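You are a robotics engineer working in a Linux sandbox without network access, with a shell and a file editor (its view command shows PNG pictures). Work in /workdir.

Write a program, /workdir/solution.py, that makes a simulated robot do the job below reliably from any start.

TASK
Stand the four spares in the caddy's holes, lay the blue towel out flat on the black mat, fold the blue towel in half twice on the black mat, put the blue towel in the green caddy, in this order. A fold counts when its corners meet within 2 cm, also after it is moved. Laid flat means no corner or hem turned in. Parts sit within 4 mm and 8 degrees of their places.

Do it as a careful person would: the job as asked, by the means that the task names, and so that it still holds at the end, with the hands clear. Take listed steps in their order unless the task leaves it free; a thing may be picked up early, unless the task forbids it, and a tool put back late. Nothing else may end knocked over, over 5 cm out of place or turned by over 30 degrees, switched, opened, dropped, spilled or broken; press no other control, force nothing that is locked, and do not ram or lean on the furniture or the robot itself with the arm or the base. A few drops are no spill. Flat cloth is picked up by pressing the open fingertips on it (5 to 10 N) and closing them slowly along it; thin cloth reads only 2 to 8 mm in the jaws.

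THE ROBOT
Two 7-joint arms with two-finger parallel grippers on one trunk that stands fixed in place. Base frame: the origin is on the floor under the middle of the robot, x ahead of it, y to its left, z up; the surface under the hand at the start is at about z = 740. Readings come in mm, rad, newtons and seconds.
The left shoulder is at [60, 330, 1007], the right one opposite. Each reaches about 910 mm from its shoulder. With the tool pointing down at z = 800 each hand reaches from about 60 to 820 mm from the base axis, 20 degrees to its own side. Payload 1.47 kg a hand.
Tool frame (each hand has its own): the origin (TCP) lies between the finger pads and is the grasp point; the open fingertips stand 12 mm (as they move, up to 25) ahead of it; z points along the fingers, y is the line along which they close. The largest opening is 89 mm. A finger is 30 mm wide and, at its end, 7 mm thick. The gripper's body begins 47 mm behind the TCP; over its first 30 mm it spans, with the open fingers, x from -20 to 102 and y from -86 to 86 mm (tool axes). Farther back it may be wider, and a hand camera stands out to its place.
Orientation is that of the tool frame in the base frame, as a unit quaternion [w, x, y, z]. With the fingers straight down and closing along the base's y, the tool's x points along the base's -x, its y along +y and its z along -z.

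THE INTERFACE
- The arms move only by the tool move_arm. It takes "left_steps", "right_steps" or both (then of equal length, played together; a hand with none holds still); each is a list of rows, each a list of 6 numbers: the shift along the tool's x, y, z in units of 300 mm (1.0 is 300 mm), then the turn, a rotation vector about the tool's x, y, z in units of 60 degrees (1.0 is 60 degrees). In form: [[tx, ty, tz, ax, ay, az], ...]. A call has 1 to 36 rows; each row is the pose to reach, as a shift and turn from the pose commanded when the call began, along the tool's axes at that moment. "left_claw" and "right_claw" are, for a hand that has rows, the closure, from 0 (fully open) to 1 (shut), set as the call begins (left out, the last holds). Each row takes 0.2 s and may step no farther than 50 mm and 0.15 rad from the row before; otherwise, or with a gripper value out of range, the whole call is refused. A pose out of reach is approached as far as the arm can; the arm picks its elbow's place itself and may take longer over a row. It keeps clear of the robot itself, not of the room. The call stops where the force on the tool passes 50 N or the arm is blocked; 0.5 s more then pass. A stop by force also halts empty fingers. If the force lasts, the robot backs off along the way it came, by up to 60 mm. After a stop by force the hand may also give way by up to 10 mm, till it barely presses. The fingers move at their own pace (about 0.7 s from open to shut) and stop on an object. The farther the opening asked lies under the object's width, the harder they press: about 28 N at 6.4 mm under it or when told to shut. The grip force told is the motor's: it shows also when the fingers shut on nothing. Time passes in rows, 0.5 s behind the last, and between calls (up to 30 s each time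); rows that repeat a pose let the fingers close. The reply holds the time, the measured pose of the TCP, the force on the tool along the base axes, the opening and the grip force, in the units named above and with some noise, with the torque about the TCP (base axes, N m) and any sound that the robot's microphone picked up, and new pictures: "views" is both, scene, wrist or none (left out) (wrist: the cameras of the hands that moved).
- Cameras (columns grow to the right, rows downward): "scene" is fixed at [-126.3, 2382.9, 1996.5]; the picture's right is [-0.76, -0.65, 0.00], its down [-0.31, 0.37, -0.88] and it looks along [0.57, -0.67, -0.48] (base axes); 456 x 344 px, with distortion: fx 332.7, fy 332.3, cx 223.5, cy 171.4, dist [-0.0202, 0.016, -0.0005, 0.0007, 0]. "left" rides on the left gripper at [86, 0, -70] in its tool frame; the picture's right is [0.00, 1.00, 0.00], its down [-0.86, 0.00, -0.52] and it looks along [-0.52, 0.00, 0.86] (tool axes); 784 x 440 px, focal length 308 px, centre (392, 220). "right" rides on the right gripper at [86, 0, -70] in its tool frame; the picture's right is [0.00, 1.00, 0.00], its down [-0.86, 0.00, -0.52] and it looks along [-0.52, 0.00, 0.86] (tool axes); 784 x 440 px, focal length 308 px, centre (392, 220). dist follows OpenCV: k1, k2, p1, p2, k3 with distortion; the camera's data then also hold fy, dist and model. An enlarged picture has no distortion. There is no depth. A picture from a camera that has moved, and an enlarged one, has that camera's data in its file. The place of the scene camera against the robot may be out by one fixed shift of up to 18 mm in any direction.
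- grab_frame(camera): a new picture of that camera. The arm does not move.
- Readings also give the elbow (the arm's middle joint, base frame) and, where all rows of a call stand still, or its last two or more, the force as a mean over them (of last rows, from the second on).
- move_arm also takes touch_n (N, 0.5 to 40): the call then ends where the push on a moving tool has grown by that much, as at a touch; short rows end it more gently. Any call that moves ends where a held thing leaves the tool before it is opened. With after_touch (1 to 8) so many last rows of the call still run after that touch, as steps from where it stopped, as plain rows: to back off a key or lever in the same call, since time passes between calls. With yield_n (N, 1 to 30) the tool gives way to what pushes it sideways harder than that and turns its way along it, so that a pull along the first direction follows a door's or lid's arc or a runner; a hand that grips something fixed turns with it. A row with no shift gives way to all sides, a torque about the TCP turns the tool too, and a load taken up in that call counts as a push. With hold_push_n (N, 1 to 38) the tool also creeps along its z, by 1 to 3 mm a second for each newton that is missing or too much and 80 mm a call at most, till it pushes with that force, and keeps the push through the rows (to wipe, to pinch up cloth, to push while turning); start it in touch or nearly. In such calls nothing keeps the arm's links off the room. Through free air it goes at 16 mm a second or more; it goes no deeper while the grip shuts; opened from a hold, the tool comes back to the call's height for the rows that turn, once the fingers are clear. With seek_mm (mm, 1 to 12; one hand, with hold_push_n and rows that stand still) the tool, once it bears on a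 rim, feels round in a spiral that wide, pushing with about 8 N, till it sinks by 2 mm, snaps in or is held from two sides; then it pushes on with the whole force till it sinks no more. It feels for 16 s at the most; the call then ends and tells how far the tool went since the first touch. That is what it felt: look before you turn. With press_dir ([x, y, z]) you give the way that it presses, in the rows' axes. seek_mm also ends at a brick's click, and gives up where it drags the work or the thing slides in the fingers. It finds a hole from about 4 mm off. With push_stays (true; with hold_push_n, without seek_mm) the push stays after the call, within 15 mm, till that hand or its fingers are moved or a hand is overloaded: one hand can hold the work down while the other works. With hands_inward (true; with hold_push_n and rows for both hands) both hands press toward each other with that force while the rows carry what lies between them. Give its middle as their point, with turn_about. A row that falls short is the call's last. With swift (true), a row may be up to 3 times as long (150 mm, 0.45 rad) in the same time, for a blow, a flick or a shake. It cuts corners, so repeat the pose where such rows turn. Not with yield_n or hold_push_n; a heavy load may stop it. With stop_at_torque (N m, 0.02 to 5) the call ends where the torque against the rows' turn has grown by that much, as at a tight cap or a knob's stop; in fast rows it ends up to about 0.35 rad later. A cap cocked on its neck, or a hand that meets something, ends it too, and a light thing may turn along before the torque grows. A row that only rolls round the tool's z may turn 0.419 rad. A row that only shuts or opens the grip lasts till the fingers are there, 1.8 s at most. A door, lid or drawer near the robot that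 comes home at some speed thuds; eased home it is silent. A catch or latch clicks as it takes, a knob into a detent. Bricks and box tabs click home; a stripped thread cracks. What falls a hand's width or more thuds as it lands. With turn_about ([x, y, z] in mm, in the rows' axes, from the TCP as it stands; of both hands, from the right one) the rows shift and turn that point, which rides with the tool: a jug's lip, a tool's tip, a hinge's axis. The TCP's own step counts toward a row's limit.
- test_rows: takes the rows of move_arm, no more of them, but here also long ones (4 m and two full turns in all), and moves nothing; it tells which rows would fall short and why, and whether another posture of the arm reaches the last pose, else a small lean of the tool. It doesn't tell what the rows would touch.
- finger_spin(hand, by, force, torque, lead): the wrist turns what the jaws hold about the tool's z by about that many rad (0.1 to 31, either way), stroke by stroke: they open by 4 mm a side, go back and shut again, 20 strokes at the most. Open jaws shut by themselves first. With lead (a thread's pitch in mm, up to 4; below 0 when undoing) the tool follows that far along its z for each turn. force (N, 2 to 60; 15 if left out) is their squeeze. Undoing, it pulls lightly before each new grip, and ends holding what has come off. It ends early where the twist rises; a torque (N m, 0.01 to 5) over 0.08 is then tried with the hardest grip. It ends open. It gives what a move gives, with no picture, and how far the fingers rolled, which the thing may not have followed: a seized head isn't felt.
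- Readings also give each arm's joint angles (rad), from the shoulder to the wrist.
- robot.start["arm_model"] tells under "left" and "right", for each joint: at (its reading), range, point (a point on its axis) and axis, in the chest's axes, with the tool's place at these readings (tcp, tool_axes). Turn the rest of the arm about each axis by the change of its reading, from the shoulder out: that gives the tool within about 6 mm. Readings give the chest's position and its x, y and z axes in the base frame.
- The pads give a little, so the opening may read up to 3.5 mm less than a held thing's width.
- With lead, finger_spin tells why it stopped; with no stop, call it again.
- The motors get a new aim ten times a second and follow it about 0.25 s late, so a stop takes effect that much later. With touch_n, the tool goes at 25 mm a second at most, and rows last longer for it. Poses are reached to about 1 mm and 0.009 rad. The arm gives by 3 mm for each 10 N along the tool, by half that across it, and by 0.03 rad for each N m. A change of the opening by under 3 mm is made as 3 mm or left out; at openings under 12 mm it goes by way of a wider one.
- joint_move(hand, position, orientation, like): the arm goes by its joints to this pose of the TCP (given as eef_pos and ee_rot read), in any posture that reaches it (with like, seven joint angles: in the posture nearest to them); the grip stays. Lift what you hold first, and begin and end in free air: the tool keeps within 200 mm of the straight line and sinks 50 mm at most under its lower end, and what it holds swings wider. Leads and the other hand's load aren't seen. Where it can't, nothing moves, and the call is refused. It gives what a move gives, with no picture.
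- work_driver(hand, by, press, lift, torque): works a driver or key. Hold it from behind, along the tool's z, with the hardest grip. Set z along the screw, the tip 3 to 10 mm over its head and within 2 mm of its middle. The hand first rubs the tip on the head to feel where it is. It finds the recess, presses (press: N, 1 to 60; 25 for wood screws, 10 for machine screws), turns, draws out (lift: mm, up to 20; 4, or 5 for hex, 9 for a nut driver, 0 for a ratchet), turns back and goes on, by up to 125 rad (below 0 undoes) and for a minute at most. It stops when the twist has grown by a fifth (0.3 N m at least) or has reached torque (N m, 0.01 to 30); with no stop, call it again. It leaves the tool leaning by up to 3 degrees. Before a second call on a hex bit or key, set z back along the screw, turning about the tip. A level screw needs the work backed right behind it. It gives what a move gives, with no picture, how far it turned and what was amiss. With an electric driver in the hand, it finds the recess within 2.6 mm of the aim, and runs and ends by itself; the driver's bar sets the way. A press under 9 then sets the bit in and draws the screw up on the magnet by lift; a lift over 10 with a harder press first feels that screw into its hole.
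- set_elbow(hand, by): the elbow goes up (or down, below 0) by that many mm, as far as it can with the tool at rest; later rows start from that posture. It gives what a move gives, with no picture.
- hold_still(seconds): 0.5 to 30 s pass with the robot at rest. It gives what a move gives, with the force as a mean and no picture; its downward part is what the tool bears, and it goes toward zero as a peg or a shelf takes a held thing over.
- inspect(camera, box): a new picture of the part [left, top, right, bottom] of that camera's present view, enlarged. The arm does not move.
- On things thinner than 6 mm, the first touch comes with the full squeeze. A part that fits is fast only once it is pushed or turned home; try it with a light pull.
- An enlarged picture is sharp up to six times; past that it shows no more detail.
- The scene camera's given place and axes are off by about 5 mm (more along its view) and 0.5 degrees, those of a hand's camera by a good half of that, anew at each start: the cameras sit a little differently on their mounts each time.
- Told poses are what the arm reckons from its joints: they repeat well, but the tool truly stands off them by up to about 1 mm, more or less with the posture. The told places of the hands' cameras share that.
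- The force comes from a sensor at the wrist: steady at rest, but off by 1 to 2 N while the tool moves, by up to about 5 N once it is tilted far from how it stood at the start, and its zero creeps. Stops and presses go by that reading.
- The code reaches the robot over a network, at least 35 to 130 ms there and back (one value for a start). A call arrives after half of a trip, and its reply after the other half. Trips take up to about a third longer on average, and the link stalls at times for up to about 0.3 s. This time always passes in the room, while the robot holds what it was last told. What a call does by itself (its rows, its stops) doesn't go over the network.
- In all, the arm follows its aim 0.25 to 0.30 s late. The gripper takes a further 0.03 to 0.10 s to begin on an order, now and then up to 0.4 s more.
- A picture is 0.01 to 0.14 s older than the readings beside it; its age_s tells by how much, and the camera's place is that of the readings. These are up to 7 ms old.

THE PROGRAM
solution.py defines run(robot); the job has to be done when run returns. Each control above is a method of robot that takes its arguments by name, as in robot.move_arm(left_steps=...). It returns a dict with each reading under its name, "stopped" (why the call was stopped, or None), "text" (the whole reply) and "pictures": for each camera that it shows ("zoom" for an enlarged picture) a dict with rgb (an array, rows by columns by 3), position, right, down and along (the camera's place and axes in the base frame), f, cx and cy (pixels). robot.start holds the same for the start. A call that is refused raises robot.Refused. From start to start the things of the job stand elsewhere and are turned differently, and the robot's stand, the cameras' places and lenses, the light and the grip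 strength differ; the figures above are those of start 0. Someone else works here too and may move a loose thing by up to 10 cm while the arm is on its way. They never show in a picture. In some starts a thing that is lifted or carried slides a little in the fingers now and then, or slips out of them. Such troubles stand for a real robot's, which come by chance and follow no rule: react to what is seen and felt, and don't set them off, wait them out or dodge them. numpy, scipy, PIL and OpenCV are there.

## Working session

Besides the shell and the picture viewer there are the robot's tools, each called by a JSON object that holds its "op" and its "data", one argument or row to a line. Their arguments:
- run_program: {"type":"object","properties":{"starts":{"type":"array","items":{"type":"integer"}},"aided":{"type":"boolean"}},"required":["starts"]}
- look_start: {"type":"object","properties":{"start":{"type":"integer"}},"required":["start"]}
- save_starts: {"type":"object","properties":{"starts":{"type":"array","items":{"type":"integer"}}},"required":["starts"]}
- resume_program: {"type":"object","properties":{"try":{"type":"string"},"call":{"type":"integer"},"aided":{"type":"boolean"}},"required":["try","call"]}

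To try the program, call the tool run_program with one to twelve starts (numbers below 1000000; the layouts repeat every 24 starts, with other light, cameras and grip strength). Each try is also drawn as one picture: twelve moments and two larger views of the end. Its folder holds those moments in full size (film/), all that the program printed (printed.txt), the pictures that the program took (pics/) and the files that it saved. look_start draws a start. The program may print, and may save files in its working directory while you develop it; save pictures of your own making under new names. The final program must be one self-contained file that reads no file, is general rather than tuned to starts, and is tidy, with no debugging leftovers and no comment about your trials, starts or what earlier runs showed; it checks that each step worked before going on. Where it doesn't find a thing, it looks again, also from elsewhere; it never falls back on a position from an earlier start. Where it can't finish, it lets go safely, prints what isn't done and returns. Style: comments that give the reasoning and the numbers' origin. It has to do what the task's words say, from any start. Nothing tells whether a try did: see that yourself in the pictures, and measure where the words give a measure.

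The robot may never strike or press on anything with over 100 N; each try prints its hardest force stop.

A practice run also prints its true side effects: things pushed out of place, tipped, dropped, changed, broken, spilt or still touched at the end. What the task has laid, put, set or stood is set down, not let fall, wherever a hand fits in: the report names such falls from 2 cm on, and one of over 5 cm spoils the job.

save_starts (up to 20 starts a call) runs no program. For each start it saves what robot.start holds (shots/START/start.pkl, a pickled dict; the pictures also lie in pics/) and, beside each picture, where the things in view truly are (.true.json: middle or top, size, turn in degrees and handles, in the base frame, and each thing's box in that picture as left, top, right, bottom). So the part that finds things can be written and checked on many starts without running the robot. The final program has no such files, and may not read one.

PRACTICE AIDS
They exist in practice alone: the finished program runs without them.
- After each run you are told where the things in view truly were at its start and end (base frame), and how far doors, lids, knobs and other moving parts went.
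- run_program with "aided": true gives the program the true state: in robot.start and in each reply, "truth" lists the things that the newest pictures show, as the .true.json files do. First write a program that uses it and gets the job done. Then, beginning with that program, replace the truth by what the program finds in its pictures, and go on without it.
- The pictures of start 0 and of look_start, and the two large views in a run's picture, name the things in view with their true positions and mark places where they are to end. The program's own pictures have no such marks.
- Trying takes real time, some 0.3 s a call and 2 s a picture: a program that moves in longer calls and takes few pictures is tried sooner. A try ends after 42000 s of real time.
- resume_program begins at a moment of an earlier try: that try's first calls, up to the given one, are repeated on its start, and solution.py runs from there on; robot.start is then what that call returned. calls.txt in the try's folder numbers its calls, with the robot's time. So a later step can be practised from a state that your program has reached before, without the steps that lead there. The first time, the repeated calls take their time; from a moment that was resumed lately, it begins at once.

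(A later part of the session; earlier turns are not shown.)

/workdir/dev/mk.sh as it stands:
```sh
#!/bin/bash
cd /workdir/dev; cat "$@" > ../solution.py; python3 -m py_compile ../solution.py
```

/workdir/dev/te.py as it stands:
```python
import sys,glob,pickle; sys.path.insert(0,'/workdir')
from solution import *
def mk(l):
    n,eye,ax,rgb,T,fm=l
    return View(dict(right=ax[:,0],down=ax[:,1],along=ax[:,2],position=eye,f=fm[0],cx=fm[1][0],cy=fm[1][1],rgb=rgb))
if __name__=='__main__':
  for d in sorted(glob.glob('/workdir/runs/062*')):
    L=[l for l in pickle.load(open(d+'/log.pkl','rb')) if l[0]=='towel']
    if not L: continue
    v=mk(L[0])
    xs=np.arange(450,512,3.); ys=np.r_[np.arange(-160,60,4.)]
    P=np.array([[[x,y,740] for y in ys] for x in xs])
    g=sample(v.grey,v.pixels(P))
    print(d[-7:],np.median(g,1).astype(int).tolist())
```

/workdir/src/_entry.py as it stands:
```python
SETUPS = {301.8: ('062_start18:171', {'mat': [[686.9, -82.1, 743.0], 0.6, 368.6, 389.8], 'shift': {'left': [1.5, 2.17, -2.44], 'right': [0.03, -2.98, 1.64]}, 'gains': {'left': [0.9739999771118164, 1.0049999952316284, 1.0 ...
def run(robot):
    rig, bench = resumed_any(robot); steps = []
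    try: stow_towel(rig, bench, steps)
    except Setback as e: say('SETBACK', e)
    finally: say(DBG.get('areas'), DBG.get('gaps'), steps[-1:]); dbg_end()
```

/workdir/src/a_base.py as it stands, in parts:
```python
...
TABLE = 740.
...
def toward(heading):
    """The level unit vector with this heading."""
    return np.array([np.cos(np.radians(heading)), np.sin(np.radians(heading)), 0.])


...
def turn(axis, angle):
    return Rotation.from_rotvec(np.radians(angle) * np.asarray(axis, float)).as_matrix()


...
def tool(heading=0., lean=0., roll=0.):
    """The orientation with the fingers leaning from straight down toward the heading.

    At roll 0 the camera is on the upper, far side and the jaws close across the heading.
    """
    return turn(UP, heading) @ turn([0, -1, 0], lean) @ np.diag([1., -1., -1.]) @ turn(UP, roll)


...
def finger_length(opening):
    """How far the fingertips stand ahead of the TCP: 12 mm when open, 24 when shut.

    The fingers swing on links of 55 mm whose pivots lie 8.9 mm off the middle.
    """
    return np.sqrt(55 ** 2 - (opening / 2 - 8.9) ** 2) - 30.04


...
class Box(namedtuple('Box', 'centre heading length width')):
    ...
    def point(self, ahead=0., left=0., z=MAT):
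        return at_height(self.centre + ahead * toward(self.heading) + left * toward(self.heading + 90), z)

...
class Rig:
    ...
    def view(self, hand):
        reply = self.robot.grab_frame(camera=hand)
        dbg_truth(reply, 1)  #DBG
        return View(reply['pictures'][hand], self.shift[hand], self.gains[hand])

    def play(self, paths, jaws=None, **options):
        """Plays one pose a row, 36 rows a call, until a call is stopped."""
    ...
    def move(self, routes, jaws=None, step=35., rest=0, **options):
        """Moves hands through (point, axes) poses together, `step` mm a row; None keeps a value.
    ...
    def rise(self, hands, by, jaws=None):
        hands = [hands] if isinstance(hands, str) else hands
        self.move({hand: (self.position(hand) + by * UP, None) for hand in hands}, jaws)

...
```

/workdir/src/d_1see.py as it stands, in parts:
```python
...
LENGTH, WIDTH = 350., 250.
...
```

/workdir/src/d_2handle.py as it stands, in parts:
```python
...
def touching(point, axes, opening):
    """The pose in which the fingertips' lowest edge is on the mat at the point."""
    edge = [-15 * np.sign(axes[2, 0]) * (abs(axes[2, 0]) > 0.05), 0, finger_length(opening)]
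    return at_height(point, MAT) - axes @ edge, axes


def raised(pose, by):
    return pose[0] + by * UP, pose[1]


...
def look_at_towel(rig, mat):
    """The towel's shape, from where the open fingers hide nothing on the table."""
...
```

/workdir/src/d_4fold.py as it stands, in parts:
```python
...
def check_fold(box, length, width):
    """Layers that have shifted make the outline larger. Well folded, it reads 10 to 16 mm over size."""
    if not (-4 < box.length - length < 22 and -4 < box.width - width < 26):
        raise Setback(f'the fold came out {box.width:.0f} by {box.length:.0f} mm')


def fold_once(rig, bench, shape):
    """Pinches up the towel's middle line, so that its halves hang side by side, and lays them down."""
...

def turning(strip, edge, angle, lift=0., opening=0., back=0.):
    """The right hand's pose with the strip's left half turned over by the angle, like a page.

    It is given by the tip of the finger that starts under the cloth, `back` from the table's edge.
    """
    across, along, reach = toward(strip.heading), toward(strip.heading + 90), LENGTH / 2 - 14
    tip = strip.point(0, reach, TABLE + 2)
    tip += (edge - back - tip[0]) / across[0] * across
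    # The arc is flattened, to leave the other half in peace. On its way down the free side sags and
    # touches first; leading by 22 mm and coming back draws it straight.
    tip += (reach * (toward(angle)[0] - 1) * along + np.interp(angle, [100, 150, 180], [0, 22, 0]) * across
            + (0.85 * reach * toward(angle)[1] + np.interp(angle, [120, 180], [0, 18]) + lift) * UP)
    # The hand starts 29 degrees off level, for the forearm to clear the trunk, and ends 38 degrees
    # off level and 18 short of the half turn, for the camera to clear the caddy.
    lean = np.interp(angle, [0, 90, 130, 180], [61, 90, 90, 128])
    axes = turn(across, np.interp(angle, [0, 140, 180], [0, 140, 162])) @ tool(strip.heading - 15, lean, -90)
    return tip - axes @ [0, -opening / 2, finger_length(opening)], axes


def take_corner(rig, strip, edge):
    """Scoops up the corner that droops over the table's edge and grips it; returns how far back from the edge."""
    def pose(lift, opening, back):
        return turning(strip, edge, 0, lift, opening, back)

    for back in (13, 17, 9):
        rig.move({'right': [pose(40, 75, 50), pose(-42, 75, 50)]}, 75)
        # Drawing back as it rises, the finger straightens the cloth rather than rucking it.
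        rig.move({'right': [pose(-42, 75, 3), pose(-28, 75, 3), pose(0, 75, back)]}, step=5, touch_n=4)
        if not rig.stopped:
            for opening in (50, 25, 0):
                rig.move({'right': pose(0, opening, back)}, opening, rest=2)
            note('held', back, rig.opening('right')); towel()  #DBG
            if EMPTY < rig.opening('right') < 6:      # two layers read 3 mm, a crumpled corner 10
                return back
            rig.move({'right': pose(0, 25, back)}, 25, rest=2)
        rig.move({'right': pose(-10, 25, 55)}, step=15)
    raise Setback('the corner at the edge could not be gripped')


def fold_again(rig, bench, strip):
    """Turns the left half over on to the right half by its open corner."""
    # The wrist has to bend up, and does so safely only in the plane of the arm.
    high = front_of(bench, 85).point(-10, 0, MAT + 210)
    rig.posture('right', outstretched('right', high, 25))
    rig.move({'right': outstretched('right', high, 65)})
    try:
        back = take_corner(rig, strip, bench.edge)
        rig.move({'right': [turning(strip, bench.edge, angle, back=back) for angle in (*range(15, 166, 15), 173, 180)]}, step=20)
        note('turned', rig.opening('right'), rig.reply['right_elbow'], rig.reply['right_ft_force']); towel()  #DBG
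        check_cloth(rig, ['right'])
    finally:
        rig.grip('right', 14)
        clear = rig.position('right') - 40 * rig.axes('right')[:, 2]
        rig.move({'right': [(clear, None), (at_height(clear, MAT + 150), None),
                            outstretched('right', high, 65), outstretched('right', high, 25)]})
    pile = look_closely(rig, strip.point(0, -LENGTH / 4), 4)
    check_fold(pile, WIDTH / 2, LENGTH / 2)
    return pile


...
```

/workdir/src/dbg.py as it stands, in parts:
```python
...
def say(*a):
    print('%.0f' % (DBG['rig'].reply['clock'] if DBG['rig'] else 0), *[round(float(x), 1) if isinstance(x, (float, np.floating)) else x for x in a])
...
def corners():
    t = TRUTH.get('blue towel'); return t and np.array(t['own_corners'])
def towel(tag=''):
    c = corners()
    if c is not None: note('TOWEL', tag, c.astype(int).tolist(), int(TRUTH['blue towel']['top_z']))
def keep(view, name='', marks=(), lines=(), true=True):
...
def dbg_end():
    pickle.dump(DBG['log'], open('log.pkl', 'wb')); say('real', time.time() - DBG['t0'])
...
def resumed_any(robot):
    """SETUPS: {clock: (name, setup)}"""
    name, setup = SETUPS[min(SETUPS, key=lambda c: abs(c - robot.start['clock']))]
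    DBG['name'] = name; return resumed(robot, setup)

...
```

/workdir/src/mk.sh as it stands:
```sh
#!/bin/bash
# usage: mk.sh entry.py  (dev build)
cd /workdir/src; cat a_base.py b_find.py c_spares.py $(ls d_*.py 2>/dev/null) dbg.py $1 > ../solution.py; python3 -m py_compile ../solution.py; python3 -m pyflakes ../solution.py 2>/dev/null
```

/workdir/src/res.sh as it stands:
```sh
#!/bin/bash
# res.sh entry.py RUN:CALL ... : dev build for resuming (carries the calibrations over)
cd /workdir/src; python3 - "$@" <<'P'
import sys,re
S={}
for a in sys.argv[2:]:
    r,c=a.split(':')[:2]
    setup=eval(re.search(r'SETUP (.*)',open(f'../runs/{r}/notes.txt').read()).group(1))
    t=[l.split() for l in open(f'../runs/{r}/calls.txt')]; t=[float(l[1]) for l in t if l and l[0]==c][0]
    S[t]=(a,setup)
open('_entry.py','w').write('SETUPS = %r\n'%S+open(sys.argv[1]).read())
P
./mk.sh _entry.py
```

View /tmp/a.png

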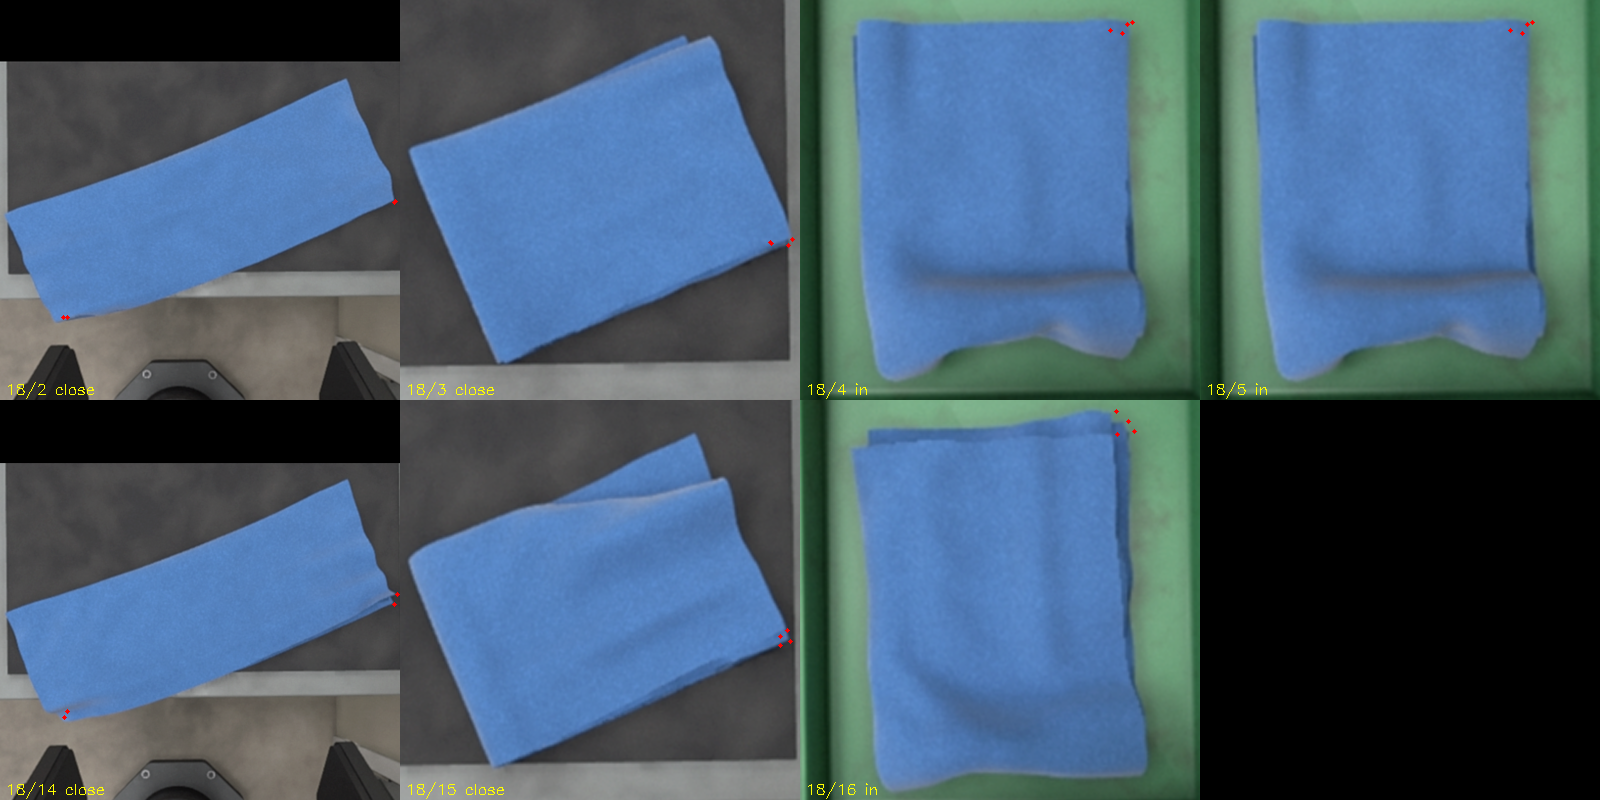

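```bash
cd /workdir/src; python3 - <<'P'
s=open('d_4fold.py').read()
a=s.index('def turning('); b=s.index('def take_corner(')
s=s[:a]+'''# The way of the corner as the left half turns over like a page: to the left of the fold (1 is where
# it starts), across the strip, up, and the hand's turn and lean.
# - The arc is flattened, to leave the other half in peace.
# - On the way down the free side sags and touches first, so the corner leads and draws it straight.
# - The hand starts 29 degrees off level, for the forearm to clear the trunk. It ends 38 degrees
#   off level and 18 short of the half turn, for the camera to clear the caddy.
PAGE_TURN = ((1, 0, 0, 0, 61), (0.96, 0, 35, 15, 66), (0.87, 0, 68, 30, 71), (0.5, 0, 118, 60, 80), (0, 0, 137, 90, 90),
             (-0.5, 20, 115, 120, 90), (-0.75, 40, 85, 140, 95), (-0.9, 42, 45, 152, 115), (-0.95, 30, 22, 160, 128),
             (-0.97, 0, 18, 162, 128))


def turning(strip, edge, stage, lift=0., opening=0., back=0.):
    """The right hand's pose at a stage of the page turn.

    It is given by the tip of the finger that starts under the cloth, `back` from the table's edge.
    """
    left, ahead, up, angle, lean = stage
    across, reach = toward(strip.heading), LENGTH / 2 - 14
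    ahead += (edge - back - strip.point(0, reach)[0]) / across[0]
    axes = turn(across, angle) @ tool(strip.heading - 15, lean, -90)
    return strip.point(ahead, left * reach, TABLE + 2 + up + lift) - axes @ [0, -opening / 2, finger_length(opening)], axes


'''+s[b:]
s=s.replace("turning(strip, edge, 0, lift, opening, back)","turning(strip, edge, PAGE_TURN[0], lift, opening, back)")
s=s.replace("turning(strip, bench.edge, angle, back=back) for angle in (*range(15, 166, 15), 173, 180)]","turning(strip, bench.edge, stage, back=back) for stage in PAGE_TURN[1:]]")
s=s.replace("-4 < box.width - width < 26","-16 < box.width - width < 26")
open('d_4fold.py','w').write(s)
P
cat > e3.py <<'P'
def pat(rig, p, force, wait):
    axes = tool(0, 10); pose = touching(p, axes, 0)
    rig.move({'right': [raised(pose, 100), raised(pose, 30)]}, 0)
    rig.move({'right': raised(pose, 0)}, step=5, touch_n=3)
    rig.play({'right': [rig.pose('right')] * wait}, hold_push_n=force)
    rig.rise('right', 40); keep(rig.view('right'), 'pat'); towel('pat %d %d' % (force, wait))
def run(robot):
    rig, bench = resumed_any(robot)
    try:
        shape = look_at_towel(rig, bench.mat)
        pile = fold_again(rig, bench, fold_once(rig, bench, shape))
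        c = corners().mean(0)
        pat(rig, c + [8, 12, 0], 8, 5)
        pat(rig, c + [8, 12, 0], 20, 25)
        pat(rig, c + [14, 28, 0], 20, 10)
        pat(rig, c + [0, 0, 0], 20, 10)
    except Setback as e: say('SETBACK', e)
    finally: say(DBG.get('gaps')); dbg_end()
P
./res.sh e3.py 062_start18:171
```

```text
(no output)
```

{"op": "resume_program", "data": {
  "try": "062_start18",
  "call": 171,
  "aided": true
}}

```text
start 18: the program ran to its end; ended at 404 s after 54 calls; force stops 0; side effects: none; picture: runs/070_start18/film.png
truly, at the start (base frame, mm): grease pot middle [747.0, -139.0, 770.0], turned -97.0 degrees; oil phial middle [660.0, -145.0, 785.0], turned -76.0 degrees; plug carton middle [686.0, -212.0, 780.0], turned -85.0 degrees; tube spanner middle [609.0, -142.0, 778.0], turned -120.0 degrees; blue towel middle [727.0, 218.0, 759.0], its own corners [[699.0, 221.0, 741.0], [672.0, 152.0, 765.0], [665.0, 182.0, 772.0], [830.0, 277.0, 741.0]], 23% lying open; black mat top [690.0, -85.0, 743.0], turned -90.0 degrees; green caddy top [648.0, -405.0, 744.0], turned -90.0 degrees; green caddy middle [675.0, -405.0, 757.0], turned -90.0 degrees
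truly, at the end (base frame, mm): grease pot middle [795.0, -340.0, 771.0], turned -107.0 degrees; oil phial middle [796.0, -392.0, 786.0], turned -84.0 degrees; blue towel middle [591.0, -176.0, 748.0], its own corners [[557.0, -276.0, 751.0], [556.0, -276.0, 750.0], [556.0, -274.0, 744.0], [574.0, -269.0, 744.0]], 26% lying open; black mat top [690.0, -85.0, 743.0], turned -90.0 degrees; green caddy top [648.0, -405.0, 744.0], turned -90.0 degrees; green caddy middle [675.0, -405.0, 757.0], turned -90.0 degrees
404 ['fold1 9/2', 'fold2 19/19']
404 real 255.2
```

```bash
cd /workdir/dev; grep -v level ../runs/070_start18/notes.txt | tail -n 12 | cut -c1-170; python3 cz.py 070 "close" 4 400 100
```

```text
340 #20 GAP fold1 9.3 2.2 [[-59, 166, -16], [-57, 165, -7], [58, -166, 13], [58, -166, 11]]
355 #27 held 13 2.9
355 #27 TOWEL  [[446, 62, 753], [446, 62, 754], [574, -269, 746], [574, -269, 744]] 754
361 #28 turned 2.9 [270.0, -319.0, 1217.9] [0.6, 1.6, 1.0]
361 #28 TOWEL  [[579, -259, 778], [574, -256, 777], [555, -274, 744], [574, -269, 744]] 778
371 #34 TOWEL  [[559, -274, 751], [559, -275, 748], [555, -274, 744], [574, -269, 744]] 762
371 #34 box Box(centre=array([ 590.6, -173.6,  743. ]), heading=17.467369079589844, length=133.20846557617188, width=183.41517639160156) 93.8
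371 #34 GAP fold2 19.6 19.6 [[-2, -1, 4], [-2, -2, 1], [-6, -1, -2], [12, 4, -2]]
378 #39 TOWEL pat 8 5 [[556, -274, 751], [556, -275, 749], [555, -274, 744], [574, -269, 744]] 762
389 #44 TOWEL pat 20 25 [[556, -275, 750], [555, -274, 749], [555, -274, 744], [574, -269, 744]] 762
396 #49 TOWEL pat 20 10 [[556, -275, 751], [555, -275, 750], [555, -274, 744], [574, -269, 744]] 762
404 #54 TOWEL pat 20 10 [[557, -276, 751], [556, -276, 750], [556, -274, 744], [574, -269, 744]] 762
4
```

View /tmp/a.png

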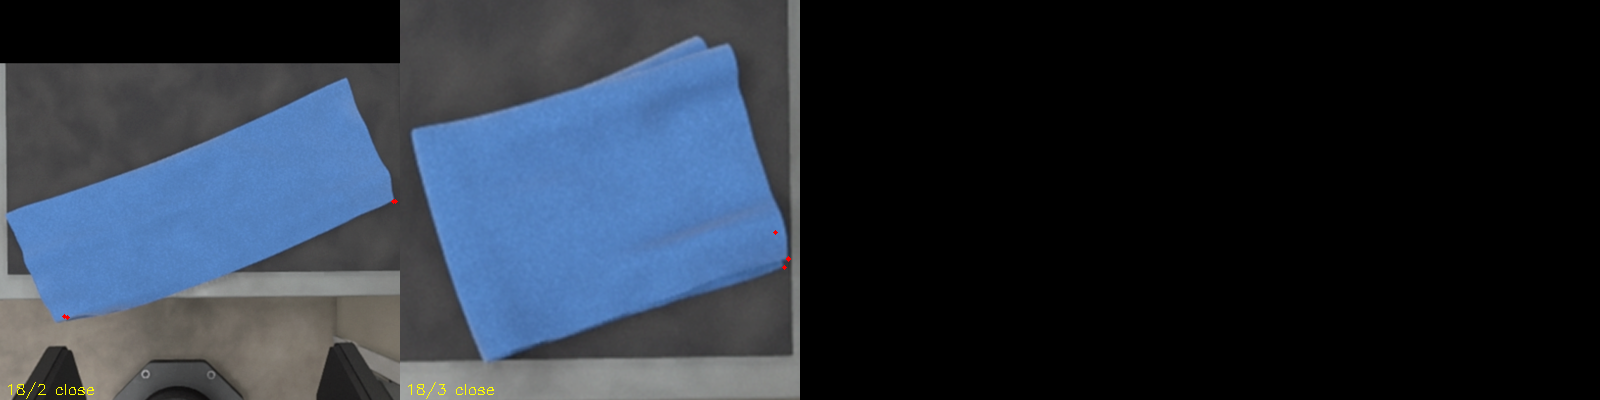

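```bash
cd /workdir/src; ls -la; wc -l *.py; cat mk.sh res.sh; cat a_base.py
```

```text
total 152
drwxr-xr-x 2 agent agent  4096 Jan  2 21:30 .
drwxr-xr-x 9 agent agent  4096 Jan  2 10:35 ..
-rw-r--r-- 1 agent agent  1136 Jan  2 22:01 _entry.py
-rw-r--r-- 1 agent agent 19556 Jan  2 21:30 a_base.py
-rw-r--r-- 1 agent agent  9053 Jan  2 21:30 b_find.py
-rw-r--r-- 1 agent agent 12153 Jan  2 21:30 c_spares.py
-rw-r--r-- 1 agent agent  5648 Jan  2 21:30 d_1see.py
-rw-r--r-- 1 agent agent  9398 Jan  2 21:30 d_2handle.py
-rw-r--r-- 1 agent agent  8392 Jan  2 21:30 d_3spread.py
-rw-r--r-- 1 agent agent  9633 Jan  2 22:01 d_4fold.py
-rw-r--r-- 1 agent agent  7068 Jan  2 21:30 dbg.py
-rw-r--r-- 1 agent agent  3999 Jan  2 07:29 e1.py
-rw-r--r-- 1 agent agent   221 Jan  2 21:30 e2.py
-rw-r--r-- 1 agent agent   828 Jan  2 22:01 e3.py
-rwxr-xr-x 1 agent agent   240 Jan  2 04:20 mk.sh
-rwxr-xr-x 1 agent agent   510 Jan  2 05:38 res.sh
-rw-r--r-- 1 agent agent  1215 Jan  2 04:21 t1.py
-rw-r--r-- 1 agent agent   139 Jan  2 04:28 t2.py
-rw-r--r-- 1 agent agent   280 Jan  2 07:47 t3.py
-rw-r--r-- 1 agent agent   138 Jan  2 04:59 t4.py
-rw-r--r-- 1 agent agent  1128 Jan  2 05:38 t5.py
-rw-r--r-- 1 agent agent   381 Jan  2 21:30 t6.py
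   19 _entry.py
  428 a_base.py
  183 b_find.py
  253 c_spares.py
  111 d_1see.py
  203 d_2handle.py
  168 d_3spread.py
  192 d_4fold.py
   81 dbg.py
   67 e1.py
    5 e2.py
   18 e3.py
   19 t1.py
    6 t2.py
   10 t3.py
    5 t4.py
   19 t5.py
   10 t6.py
 1797 total
#!/bin/bash
# usage: mk.sh entry.py  (dev build)
cd /workdir/src; cat a_base.py b_find.py c_spares.py $(ls d_*.py 2>/dev/null) dbg.py $1 > ../solution.py; python3 -m py_compile ../solution.py; python3 -m pyflakes ../solution.py 2>/dev/null
#!/bin/bash
# res.sh entry.py RUN:CALL ... : dev build for resuming (carries the calibrations over)
cd /workdir/src; python3 - "$@" <<'P'
import sys,re
S={}
for a in sys.argv[2:]:
    r,c=a.split(':')[:2]
    setup=eval(re.search(r'SETUP (.*)',open(f'../runs/{r}/notes.txt').read()).group(1))
    t=[l.split() for l in open(f'../runs/{r}/calls.txt')]; t=[float(l[1]) for l in t if l and l[0]==c][0]
    S[t]=(a,setup)
open('_entry.py','w').write('SETUPS = %r\n'%S+open(sys.argv[1]).read())
P
./mk.sh _entry.py
"""Stand four spares in a caddy, then spread a towel, fold it twice and lay it in the caddy.

Lengths are in mm and angles in degrees, in the base frame. All places come from the hand cameras;
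the scene camera is too far off to be of use. Only the things' sizes and colours are given here.
"""
from collections import namedtuple
from itertools import combinations

import cv2
import numpy as np
from scipy.ndimage import gaussian_filter1d, map_coordinates, maximum_filter1d
from scipy.optimize import least_squares
from scipy.spatial.transform import Rotation

UP = np.array([0., 0., 1.])
HANDS = ('left', 'right')
OTHER = {'left': 'right', 'right': 'left'}
SIDE = {'left': 1, 'right': -1}
SHOULDER = {hand: np.array([60., 330. * SIDE[hand]]) for hand in HANDS}
WIDE = 88.8                              # the full opening, as it reads
CAMERA = np.array([86., 0., -70.])       # a hand camera in its tool's frame
FINGERTIP = (((15, 47.5, 10.1), (15, 50.5, 10.1)),      # an open finger's outline, in the tool's frame:
             ((15, 52.4, 8), (15, 52.4, -3)),           # its front edge, its back, the end of its pad
             ((-8, 45.4, 11.5), (10, 45.4, 11.5)))
LOOK_DOWN = 31                           # with this lean of the tool its camera looks straight down
ELBOW_LIMIT = -378                       # the wall is at y = -545, and the elbow's housing is bulky

TABLE = 740.
MAT = TABLE + 3
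CADDY_FLOOR, BLOCK_TOP, CADDY_RIM = MAT + 1, MAT + 29, MAT + 31

# Hue from, hue to, least saturation, after white balance. Glare pales the pot's lid and the
# carton's top, so their limits are low; wood (0.5) differs from the phial (0.75) in saturation.
COLOURS = {'blue': (195, 235, 0.22), 'towel': (195, 235, 0.3), 'green': (100, 165, 0.25), 'yellow': (41, 66, 0.42),
           'orange': (12, 37, 0.66), 'wood': (20, 42, 0.36)}


class Setback(Exception):
    """A step has not worked out."""


# ---------------------------------------------------------------------------------- geometry

def unit(vector):
    return np.asarray(vector, float) / np.linalg.norm(vector)


def distance(a, b):
    return float(np.linalg.norm(np.subtract(a, b)))


def wrap(angle, period=360):
    """The equal angle nearest to zero."""
    return (angle + period / 2) % period - period / 2


def toward(heading):
    """The level unit vector with this heading."""
    return np.array([np.cos(np.radians(heading)), np.sin(np.radians(heading)), 0.])


def heading_of(vector):
    return float(np.degrees(np.arctan2(vector[1], vector[0])))


def angle_from(first, second):
    """The turn about the vertical from one vector to another; also for rows of vectors."""
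    return np.degrees(np.arctan2(np.cross(first, second)[..., 2], (first * second).sum(-1)))


def at_height(point, z):
    return np.array([point[0], point[1], z], float)


def turn(axis, angle):
    return Rotation.from_rotvec(np.radians(angle) * np.asarray(axis, float)).as_matrix()


def turn_between(first, second):
    """The rotation vector (rad) from one orientation to another, in the first one's axes."""
    return Rotation.from_matrix(first.T @ second).as_rotvec()


def tool(heading=0., lean=0., roll=0.):
    """The orientation with the fingers leaning from straight down toward the heading.

    At roll 0 the camera is on the upper, far side and the jaws close across the heading.
    """
    return turn(UP, heading) @ turn([0, -1, 0], lean) @ np.diag([1., -1., -1.]) @ turn(UP, roll)


def bearing(hand, point):
    """The heading from a hand's shoulder to a point. Leaning this way is easiest on the wrist."""
    return heading_of(np.asarray(point[:2]) - SHOULDER[hand])


def outstretched(hand, point, lean, roll=0.):
    return np.array(point, float), tool(bearing(hand, point), lean, roll)


def looking(eye, axes=tool(0, LOOK_DOWN)):
    """The tool's pose that puts its camera at the eye."""
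    return np.asarray(eye, float) - axes @ CAMERA, axes


def finger_length(opening):
    """How far the fingertips stand ahead of the TCP: 12 mm when open, 24 when shut.

    The fingers swing on links of 55 mm whose pivots lie 8.9 mm off the middle.
    """
    return np.sqrt(55 ** 2 - (opening / 2 - 8.9) ** 2) - 30.04


def meeting_point(lines):
    """The point nearest to all (origin, direction) lines, and its greatest distance from them."""
    across = [np.eye(3) - np.outer(way, way) for _, way in lines]
    point = np.linalg.solve(sum(across), sum(a @ origin for a, (origin, _) in zip(across, lines)))
    return point, max(np.linalg.norm(np.cross(point - origin, way)) for origin, way in lines)


def circle(radius, count=32, phase=0.):
    angles = np.radians(phase + np.arange(count) * 360 / count)
    return radius * np.c_[np.cos(angles), np.sin(angles)]


# ---------------------------------------------------------------------------------- pictures

def sample(image, pixels):
    """Interpolated values of a one-channel image; a pixel's middle lies at +0.5."""
    return map_coordinates(image, [pixels[..., 1] - .5, pixels[..., 0] - .5], order=1, mode='nearest')


def patches(mask, least=1):
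    """The outer contours of a mask's patches, largest first, in pixel coordinates."""
    contours = cv2.findContours(mask.astype(np.uint8), cv2.RETR_EXTERNAL, cv2.CHAIN_APPROX_NONE)[0]
    contours = sorted(contours, key=cv2.contourArea, reverse=True)
    return [c[:, 0] + .5 for c in contours if cv2.contourArea(c) >= least]


def opened(mask, size=3):
    return cv2.morphologyEx(mask.astype(np.uint8), cv2.MORPH_OPEN, np.ones((size, size)))


def area_of(polygon):
    return cv2.contourArea(np.float32(polygon[:, :2]))


class Box(namedtuple('Box', 'centre heading length width')):
    """A level rectangle; its length lies along the heading."""

    @classmethod
    def around(cls, points, near=0.):
        """The smallest one that holds the points, with the heading nearest to `near`."""
        centre, sides, angle = cv2.minAreaRect(np.float32(np.asarray(points)[:, :2]))
        heading = near + wrap(angle - near, 90)
        if round((heading - angle) / 90) % 2:
            sides = sides[::-1]
        return cls(at_height(centre, MAT), heading, *sides)

    def point(self, ahead=0., left=0., z=MAT):
        return at_height(self.centre + ahead * toward(self.heading) + left * toward(self.heading + 90), z)

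    def local(self, points):
        """Ahead and to the left of the middle."""
        return (np.asarray(points)[..., :2] - self.centre[:2]) @ turn(UP, self.heading)[:2, :2]

    def holds(self, points, margin=0.):
        return (np.abs(self.local(points)) <= np.array([self.length, self.width]) / 2 + margin).all(-1)


def around(point, size):
    return Box(at_height(point, MAT), 0., size, size)


class View:
    """A hand camera's picture, corrected for the camera's seat and its colour cast."""

    def __init__(self, picture, shift=np.zeros(3), gains=1.):
        self.axes = np.array([picture[key] for key in ('right', 'down', 'along')], float).T
        self.eye = np.array(picture['position'], float) + self.axes @ shift
        self.focal = picture['f']
        self.middle = np.array([picture['cx'], picture['cy']], float)
        self.rgb = np.float32(picture['rgb'] * gains)
        smooth = cv2.GaussianBlur(self.rgb, (0, 0), 0.7)
        self.grey = smooth.mean(2)
        self.hue, self.saturation, self.value = cv2.split(cv2.cvtColor(smooth, cv2.COLOR_RGB2HSV))

    def pixels(self, points):
        local = (np.asarray(points, float) - self.eye) @ self.axes
        return self.middle + self.focal * local[..., :2] / np.maximum(local[..., 2:], 1)

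    def rays(self, pixels):
        flat = (np.asarray(pixels, float) - self.middle) / self.focal
        rays = np.concatenate([flat, np.ones_like(flat[..., :1])], -1) @ self.axes.T
        return rays / np.linalg.norm(rays, axis=-1, keepdims=True)

    def on_level(self, pixels, z):
        rays = self.rays(pixels)
        return self.eye + rays * (z - self.eye[2]) / np.minimum(rays[..., 2:], -0.01)

    def mask(self, colour):
        first, last, least = COLOURS[colour]
        return (self.hue > first) & (self.hue < last) & (self.saturation > least) & (self.value > 25)

    def inside(self, pixels, margin=2):
        return ((pixels > margin) & (pixels < np.array(self.grey.shape[::-1]) - margin)).all(-1)


# ---------------------------------------------------------------------------------- the robot

class Arm:
    """One arm's kinematics, to foresee where its elbow will go."""

    def __init__(self, model, chest):
        self.zero = np.array(model['at'])
        self.limits = np.array(model['range']).T
        self.pivots = np.array(model['point']) + chest
        self.hinges = np.array([unit(axis) for axis in model['axis']])
        self.tcp = np.array(model['tcp']) + chest
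        self.tool_axes = Rotation.from_matrix(np.array(model['tool_axes']).T).as_matrix()

    def forward(self, joints):
        """The tool's pose, and each joint's pivot and axis."""
        turns = Rotation.from_rotvec(self.hinges * (joints - self.zero)[:, None]).as_matrix()
        axes, shift, pivots, hinges = np.eye(3), np.zeros(3), [], []
        for pivot, hinge, joint in zip(self.pivots, self.hinges, turns):
            pivots.append(axes @ pivot + shift)
            hinges.append(axes @ hinge)
            axes, shift = axes @ joint, shift + axes @ (pivot - joint @ pivot)
        return axes @ self.tcp + shift, axes @ self.tool_axes, np.array(pivots), np.array(hinges)

    def reach(self, joints, pose, elbow_y=None, locked=()):
        """The joints that give the pose with the least change, as rows do, and the elbow's y.

        With elbow_y the one joint to spare is used to bring the elbow there.
        """
        for _ in range(40):
            point, axes, pivots, hinges = self.forward(joints)
            error = np.r_[pose[0] - point, 200 * axes @ turn_between(axes, pose[1])]    # 200 mm a radian
            slopes = np.vstack([np.cross(hinges, point - pivots).T, 200 * hinges.T])
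            slopes[:, list(locked)] = 0
            if elbow_y is not None:
                error = np.r_[error, 0.2 * (elbow_y - pivots[3, 1])]
                slopes = np.vstack([slopes, 0.2 * np.cross(hinges, pivots[3] - pivots)[:, 1] * (np.arange(7) < 3)])
            if np.linalg.norm(error) < 0.3:
                break
            change = slopes.T @ np.linalg.solve(slopes @ slopes.T + 100 * np.eye(len(error)), error)
            joints = np.clip(joints + change * 0.3 / max(np.abs(change).max(), 0.3), *self.limits)
        return joints, pivots[3, 1]

    def neutral(self, pose):
        """The joints that give the pose with the elbow on top and the forearm least twisted."""
        joints = np.array([0., 0., 0., 2., 0., 0.5, 0.])
        for locked in ((2, 4), (2,)):
            joints = self.reach(joints, pose, locked=locked)[0]
        return joints

    def outmost_elbow(self, joints, path):
        outmost = np.inf
        for pose in path:
            joints, elbow_y = self.reach(joints, pose)
            outmost = min(outmost, elbow_y)
        return outmost


class Rig:
    """The robot, moved by poses in the base frame."""

    def __init__(self, robot):
        self.robot = robot
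        self.reply = robot.start
        dbg_start(robot)  #DBG
        self.arms = {hand: Arm(robot.start['arm_model'][hand], np.array(robot.start['chest position'])) for hand in HANDS}
        self.shift = {hand: np.zeros(3) for hand in HANDS}
        self.gains = {hand: np.ones(3) for hand in HANDS}
        self.stopped = None

    def position(self, hand):
        return np.array(self.reply[hand + '_eef_pos'], float)

    def axes(self, hand):
        w, x, y, z = self.reply[hand + '_ee_rot']
        return Rotation.from_quat([x, y, z, w]).as_matrix()

    def pose(self, hand):
        return self.position(hand), self.axes(hand)

    def joints(self, hand):
        return np.array(self.reply[hand + '_joint angles'])

    def reaches(self, hand, pose):
        """Whether the arm gets there with its elbow still bent and its wrist short of the stop at 3.05 rad."""
        arm = self.arms[hand]
        joints = arm.neutral(pose)
        return distance(arm.forward(joints)[0], pose[0]) < 2 and joints[3] > 0.7 and abs(joints[6]) < 2.9

    def opening(self, hand):
        return self.reply[hand + '_opening']

    def call(self, control, **arguments):
        try:
            self.reply = getattr(self.robot, control)(**arguments)
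        except self.robot.Refused as refusal:
            raise Setback(f'{control} was refused: {refusal}')
        self.stopped = self.reply['stopped']
        dbg_call(self, control)  #DBG

    def view(self, hand):
        reply = self.robot.grab_frame(camera=hand)
        dbg_truth(reply, 1)  #DBG
        return View(reply['pictures'][hand], self.shift[hand], self.gains[hand])

    def play(self, paths, jaws=None, **options):
        """Plays one pose a row, 36 rows a call, until a call is stopped."""
        for first in range(0, len(next(iter(paths.values()))), 36):
            arguments = dict(options)
            for hand, path in paths.items():
                origin, axes = self.pose(hand)
                arguments[hand + '_steps'] = [
                    np.r_[axes.T @ (point - origin) / 300, np.degrees(turn_between(axes, goal)) / 60].tolist()
                    for point, goal in path[first:first + 36]]
                opening = jaws.get(hand) if isinstance(jaws, dict) else jaws
                if opening is not None:
                    arguments[hand + '_claw'] = float(np.clip(1 - opening / WIDE, 0, 1))
            self.call('move_arm', **arguments)
            if self.stopped:
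                break

    def move(self, routes, jaws=None, step=35., rest=0, **options):
        """Moves hands through (point, axes) poses together, `step` mm a row; None keeps a value.

        Without a touch guard or a push, a stop or a pose that is not reached is a setback.
        """
        routes = {hand: route if isinstance(route, list) else [route] for hand, route in routes.items()}
        paths = {hand: [self.pose(hand)] for hand in routes}
        for leg in range(max(map(len, routes.values()))):
            legs = {}
            for hand, route in routes.items():
                origin, axes = paths[hand][-1]
                point, goal = route[min(leg, len(route) - 1)]
                legs[hand] = (origin, axes, np.zeros(3) if point is None else point - origin,
                              np.zeros(3) if goal is None else turn_between(axes, goal))
            rows = int(max(max(np.linalg.norm(shift) / step, np.linalg.norm(spin) / 0.13)
                           for _, _, shift, spin in legs.values())) + 1
            for hand, (origin, axes, shift, spin) in legs.items():
                paths[hand] += [(origin + shift * part, axes @ Rotation.from_rotvec(spin * part).as_matrix())
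                                for part in np.arange(1, rows + 1) / rows]
        if 'right' in paths:
            self.keep_elbow_in(paths['right'])
        self.play({hand: path[1:] + path[-1:] * rest for hand, path in paths.items()}, jaws, **options)
        if not options:
            if self.stopped:
                raise Setback(f'a move was stopped ({self.stopped})')
            for hand, path in paths.items():
                if distance(self.position(hand), path[-1][0]) > 25:
                    note('SHORT', hand, self.position(hand), self.joints(hand).round(2).tolist(), self.reply['text'][-200:])  #DBG
                    raise Setback(f'the {hand} hand did not reach {path[-1][0].round()}')

    def keep_elbow_in(self, path):
        """Swings the right elbow inward first if the path would take it to the wall."""
        arm, joints = self.arms['right'], self.joints('right')
        pose = arm.forward(joints)[:2]
        now = self.reply['right_elbow'][1]
        if arm.outmost_elbow(joints, path) > min(ELBOW_LIMIT, now - 3):
            return
        postures = [joints]
        for inward in range(30, 211, 30):       # in small steps, as the tool strays between postures
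            postures.append(arm.reach(postures[-1], pose, now + inward)[0])
            if arm.outmost_elbow(postures[-1], path) > ELBOW_LIMIT + 15:
                note('swing', inward, now, self.position('right'), path[-1][0])  #DBG
                for posture in postures[1:]:
                    self.posture('right', path[0], posture)
                return
        raise Setback('the right elbow would meet the wall')

    def grip(self, hands, opening, **options):
        """Opens or shuts the jaws in place; such a row lasts till the fingers are there."""
        hands = [hands] if isinstance(hands, str) else hands
        self.play({hand: [self.pose(hand)] for hand in hands}, opening, **options)

    def rise(self, hands, by, jaws=None):
        hands = [hands] if isinstance(hands, str) else hands
        self.move({hand: (self.position(hand) + by * UP, None) for hand in hands}, jaws)

    def posture(self, hand, pose, like=None):
        """Goes to a pose by the joints.

        Rows let the elbow drift, and may turn the forearm over where the wrist gets straight.
        Not for poses with the wrist bent up: to those joint_move swings the elbow far out.
        """
        like = self.arms[hand].neutral(pose) if like is None else like
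        x, y, z, w = Rotation.from_matrix(pose[1]).as_quat().tolist()
        try:
            self.call('joint_move', hand=hand, position=pose[0].tolist(), orientation=[w, x, y, z], like=like.tolist())
        except Setback:
            note('REFUSED', hand, pose[0], like)  #DBG
            if distance(pose[0], self.position(hand)) < 3:
                raise
            self.move({hand: pose})
        if np.abs(like - self.joints(hand)).max() > 0.12: note('POSTURE', hand, pose[0], like.round(2).tolist(), self.joints(hand).round(2).tolist(), self.reply[hand + '_elbow'])  #DBG
        if self.stopped:
            raise Setback(f'the {hand} arm was stopped ({self.stopped})')

    def calibrate(self, hand, views):
        """Finds how a camera sits from where it sees the tips of the open fingers.

        The fingers are dark and ride with the camera, so they stay dark in the brightest of
        several pictures. What is left, a turn of about 0.3 degrees, is 0.5 mm at working range.
        """
        image = np.log(np.max([view.grey for view in views], 0) + 20)
        lean = np.radians(LOOK_DOWN)
        to_camera = np.array([[0, 1, 0], [-np.cos(lean), 0, -np.sin(lean)], [-np.sin(lean), 0, np.cos(lean)]])
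        shifts = np.stack(np.meshgrid(*[np.arange(-32, 32, 0.5)] * 2), -1).reshape(-1, 1, 2)
        lines = []
        for side in (1, -1):
            score = 0
            for ends in FINGERTIP:
                local = (np.linspace(*ends, 8) * [1, side, 1] - CAMERA) @ to_camera.T
                pixels = views[0].middle + views[0].focal * local[:, :2] / local[:, 2:]
                outward = side * unit(pixels[-1] - pixels[0])[::-1] * [1.5, -1.5]
                score = score + (sample(image, pixels + shifts + outward)
                                 - sample(image, pixels + shifts - outward)).mean(1).clip(0) ** 0.5
            tip = to_camera @ (np.mean(FINGERTIP[0], 0) * [1, side, 1] - CAMERA)
            seen = tip[:2] / tip[2] + shifts[score.argmax(), 0] / views[0].focal
            lines.append((tip, unit([*seen, 1])))
        shift, miss = meeting_point(lines)
        if miss < 1.5 and np.abs(shift).max() < 14:
            self.shift[hand] = shift
```

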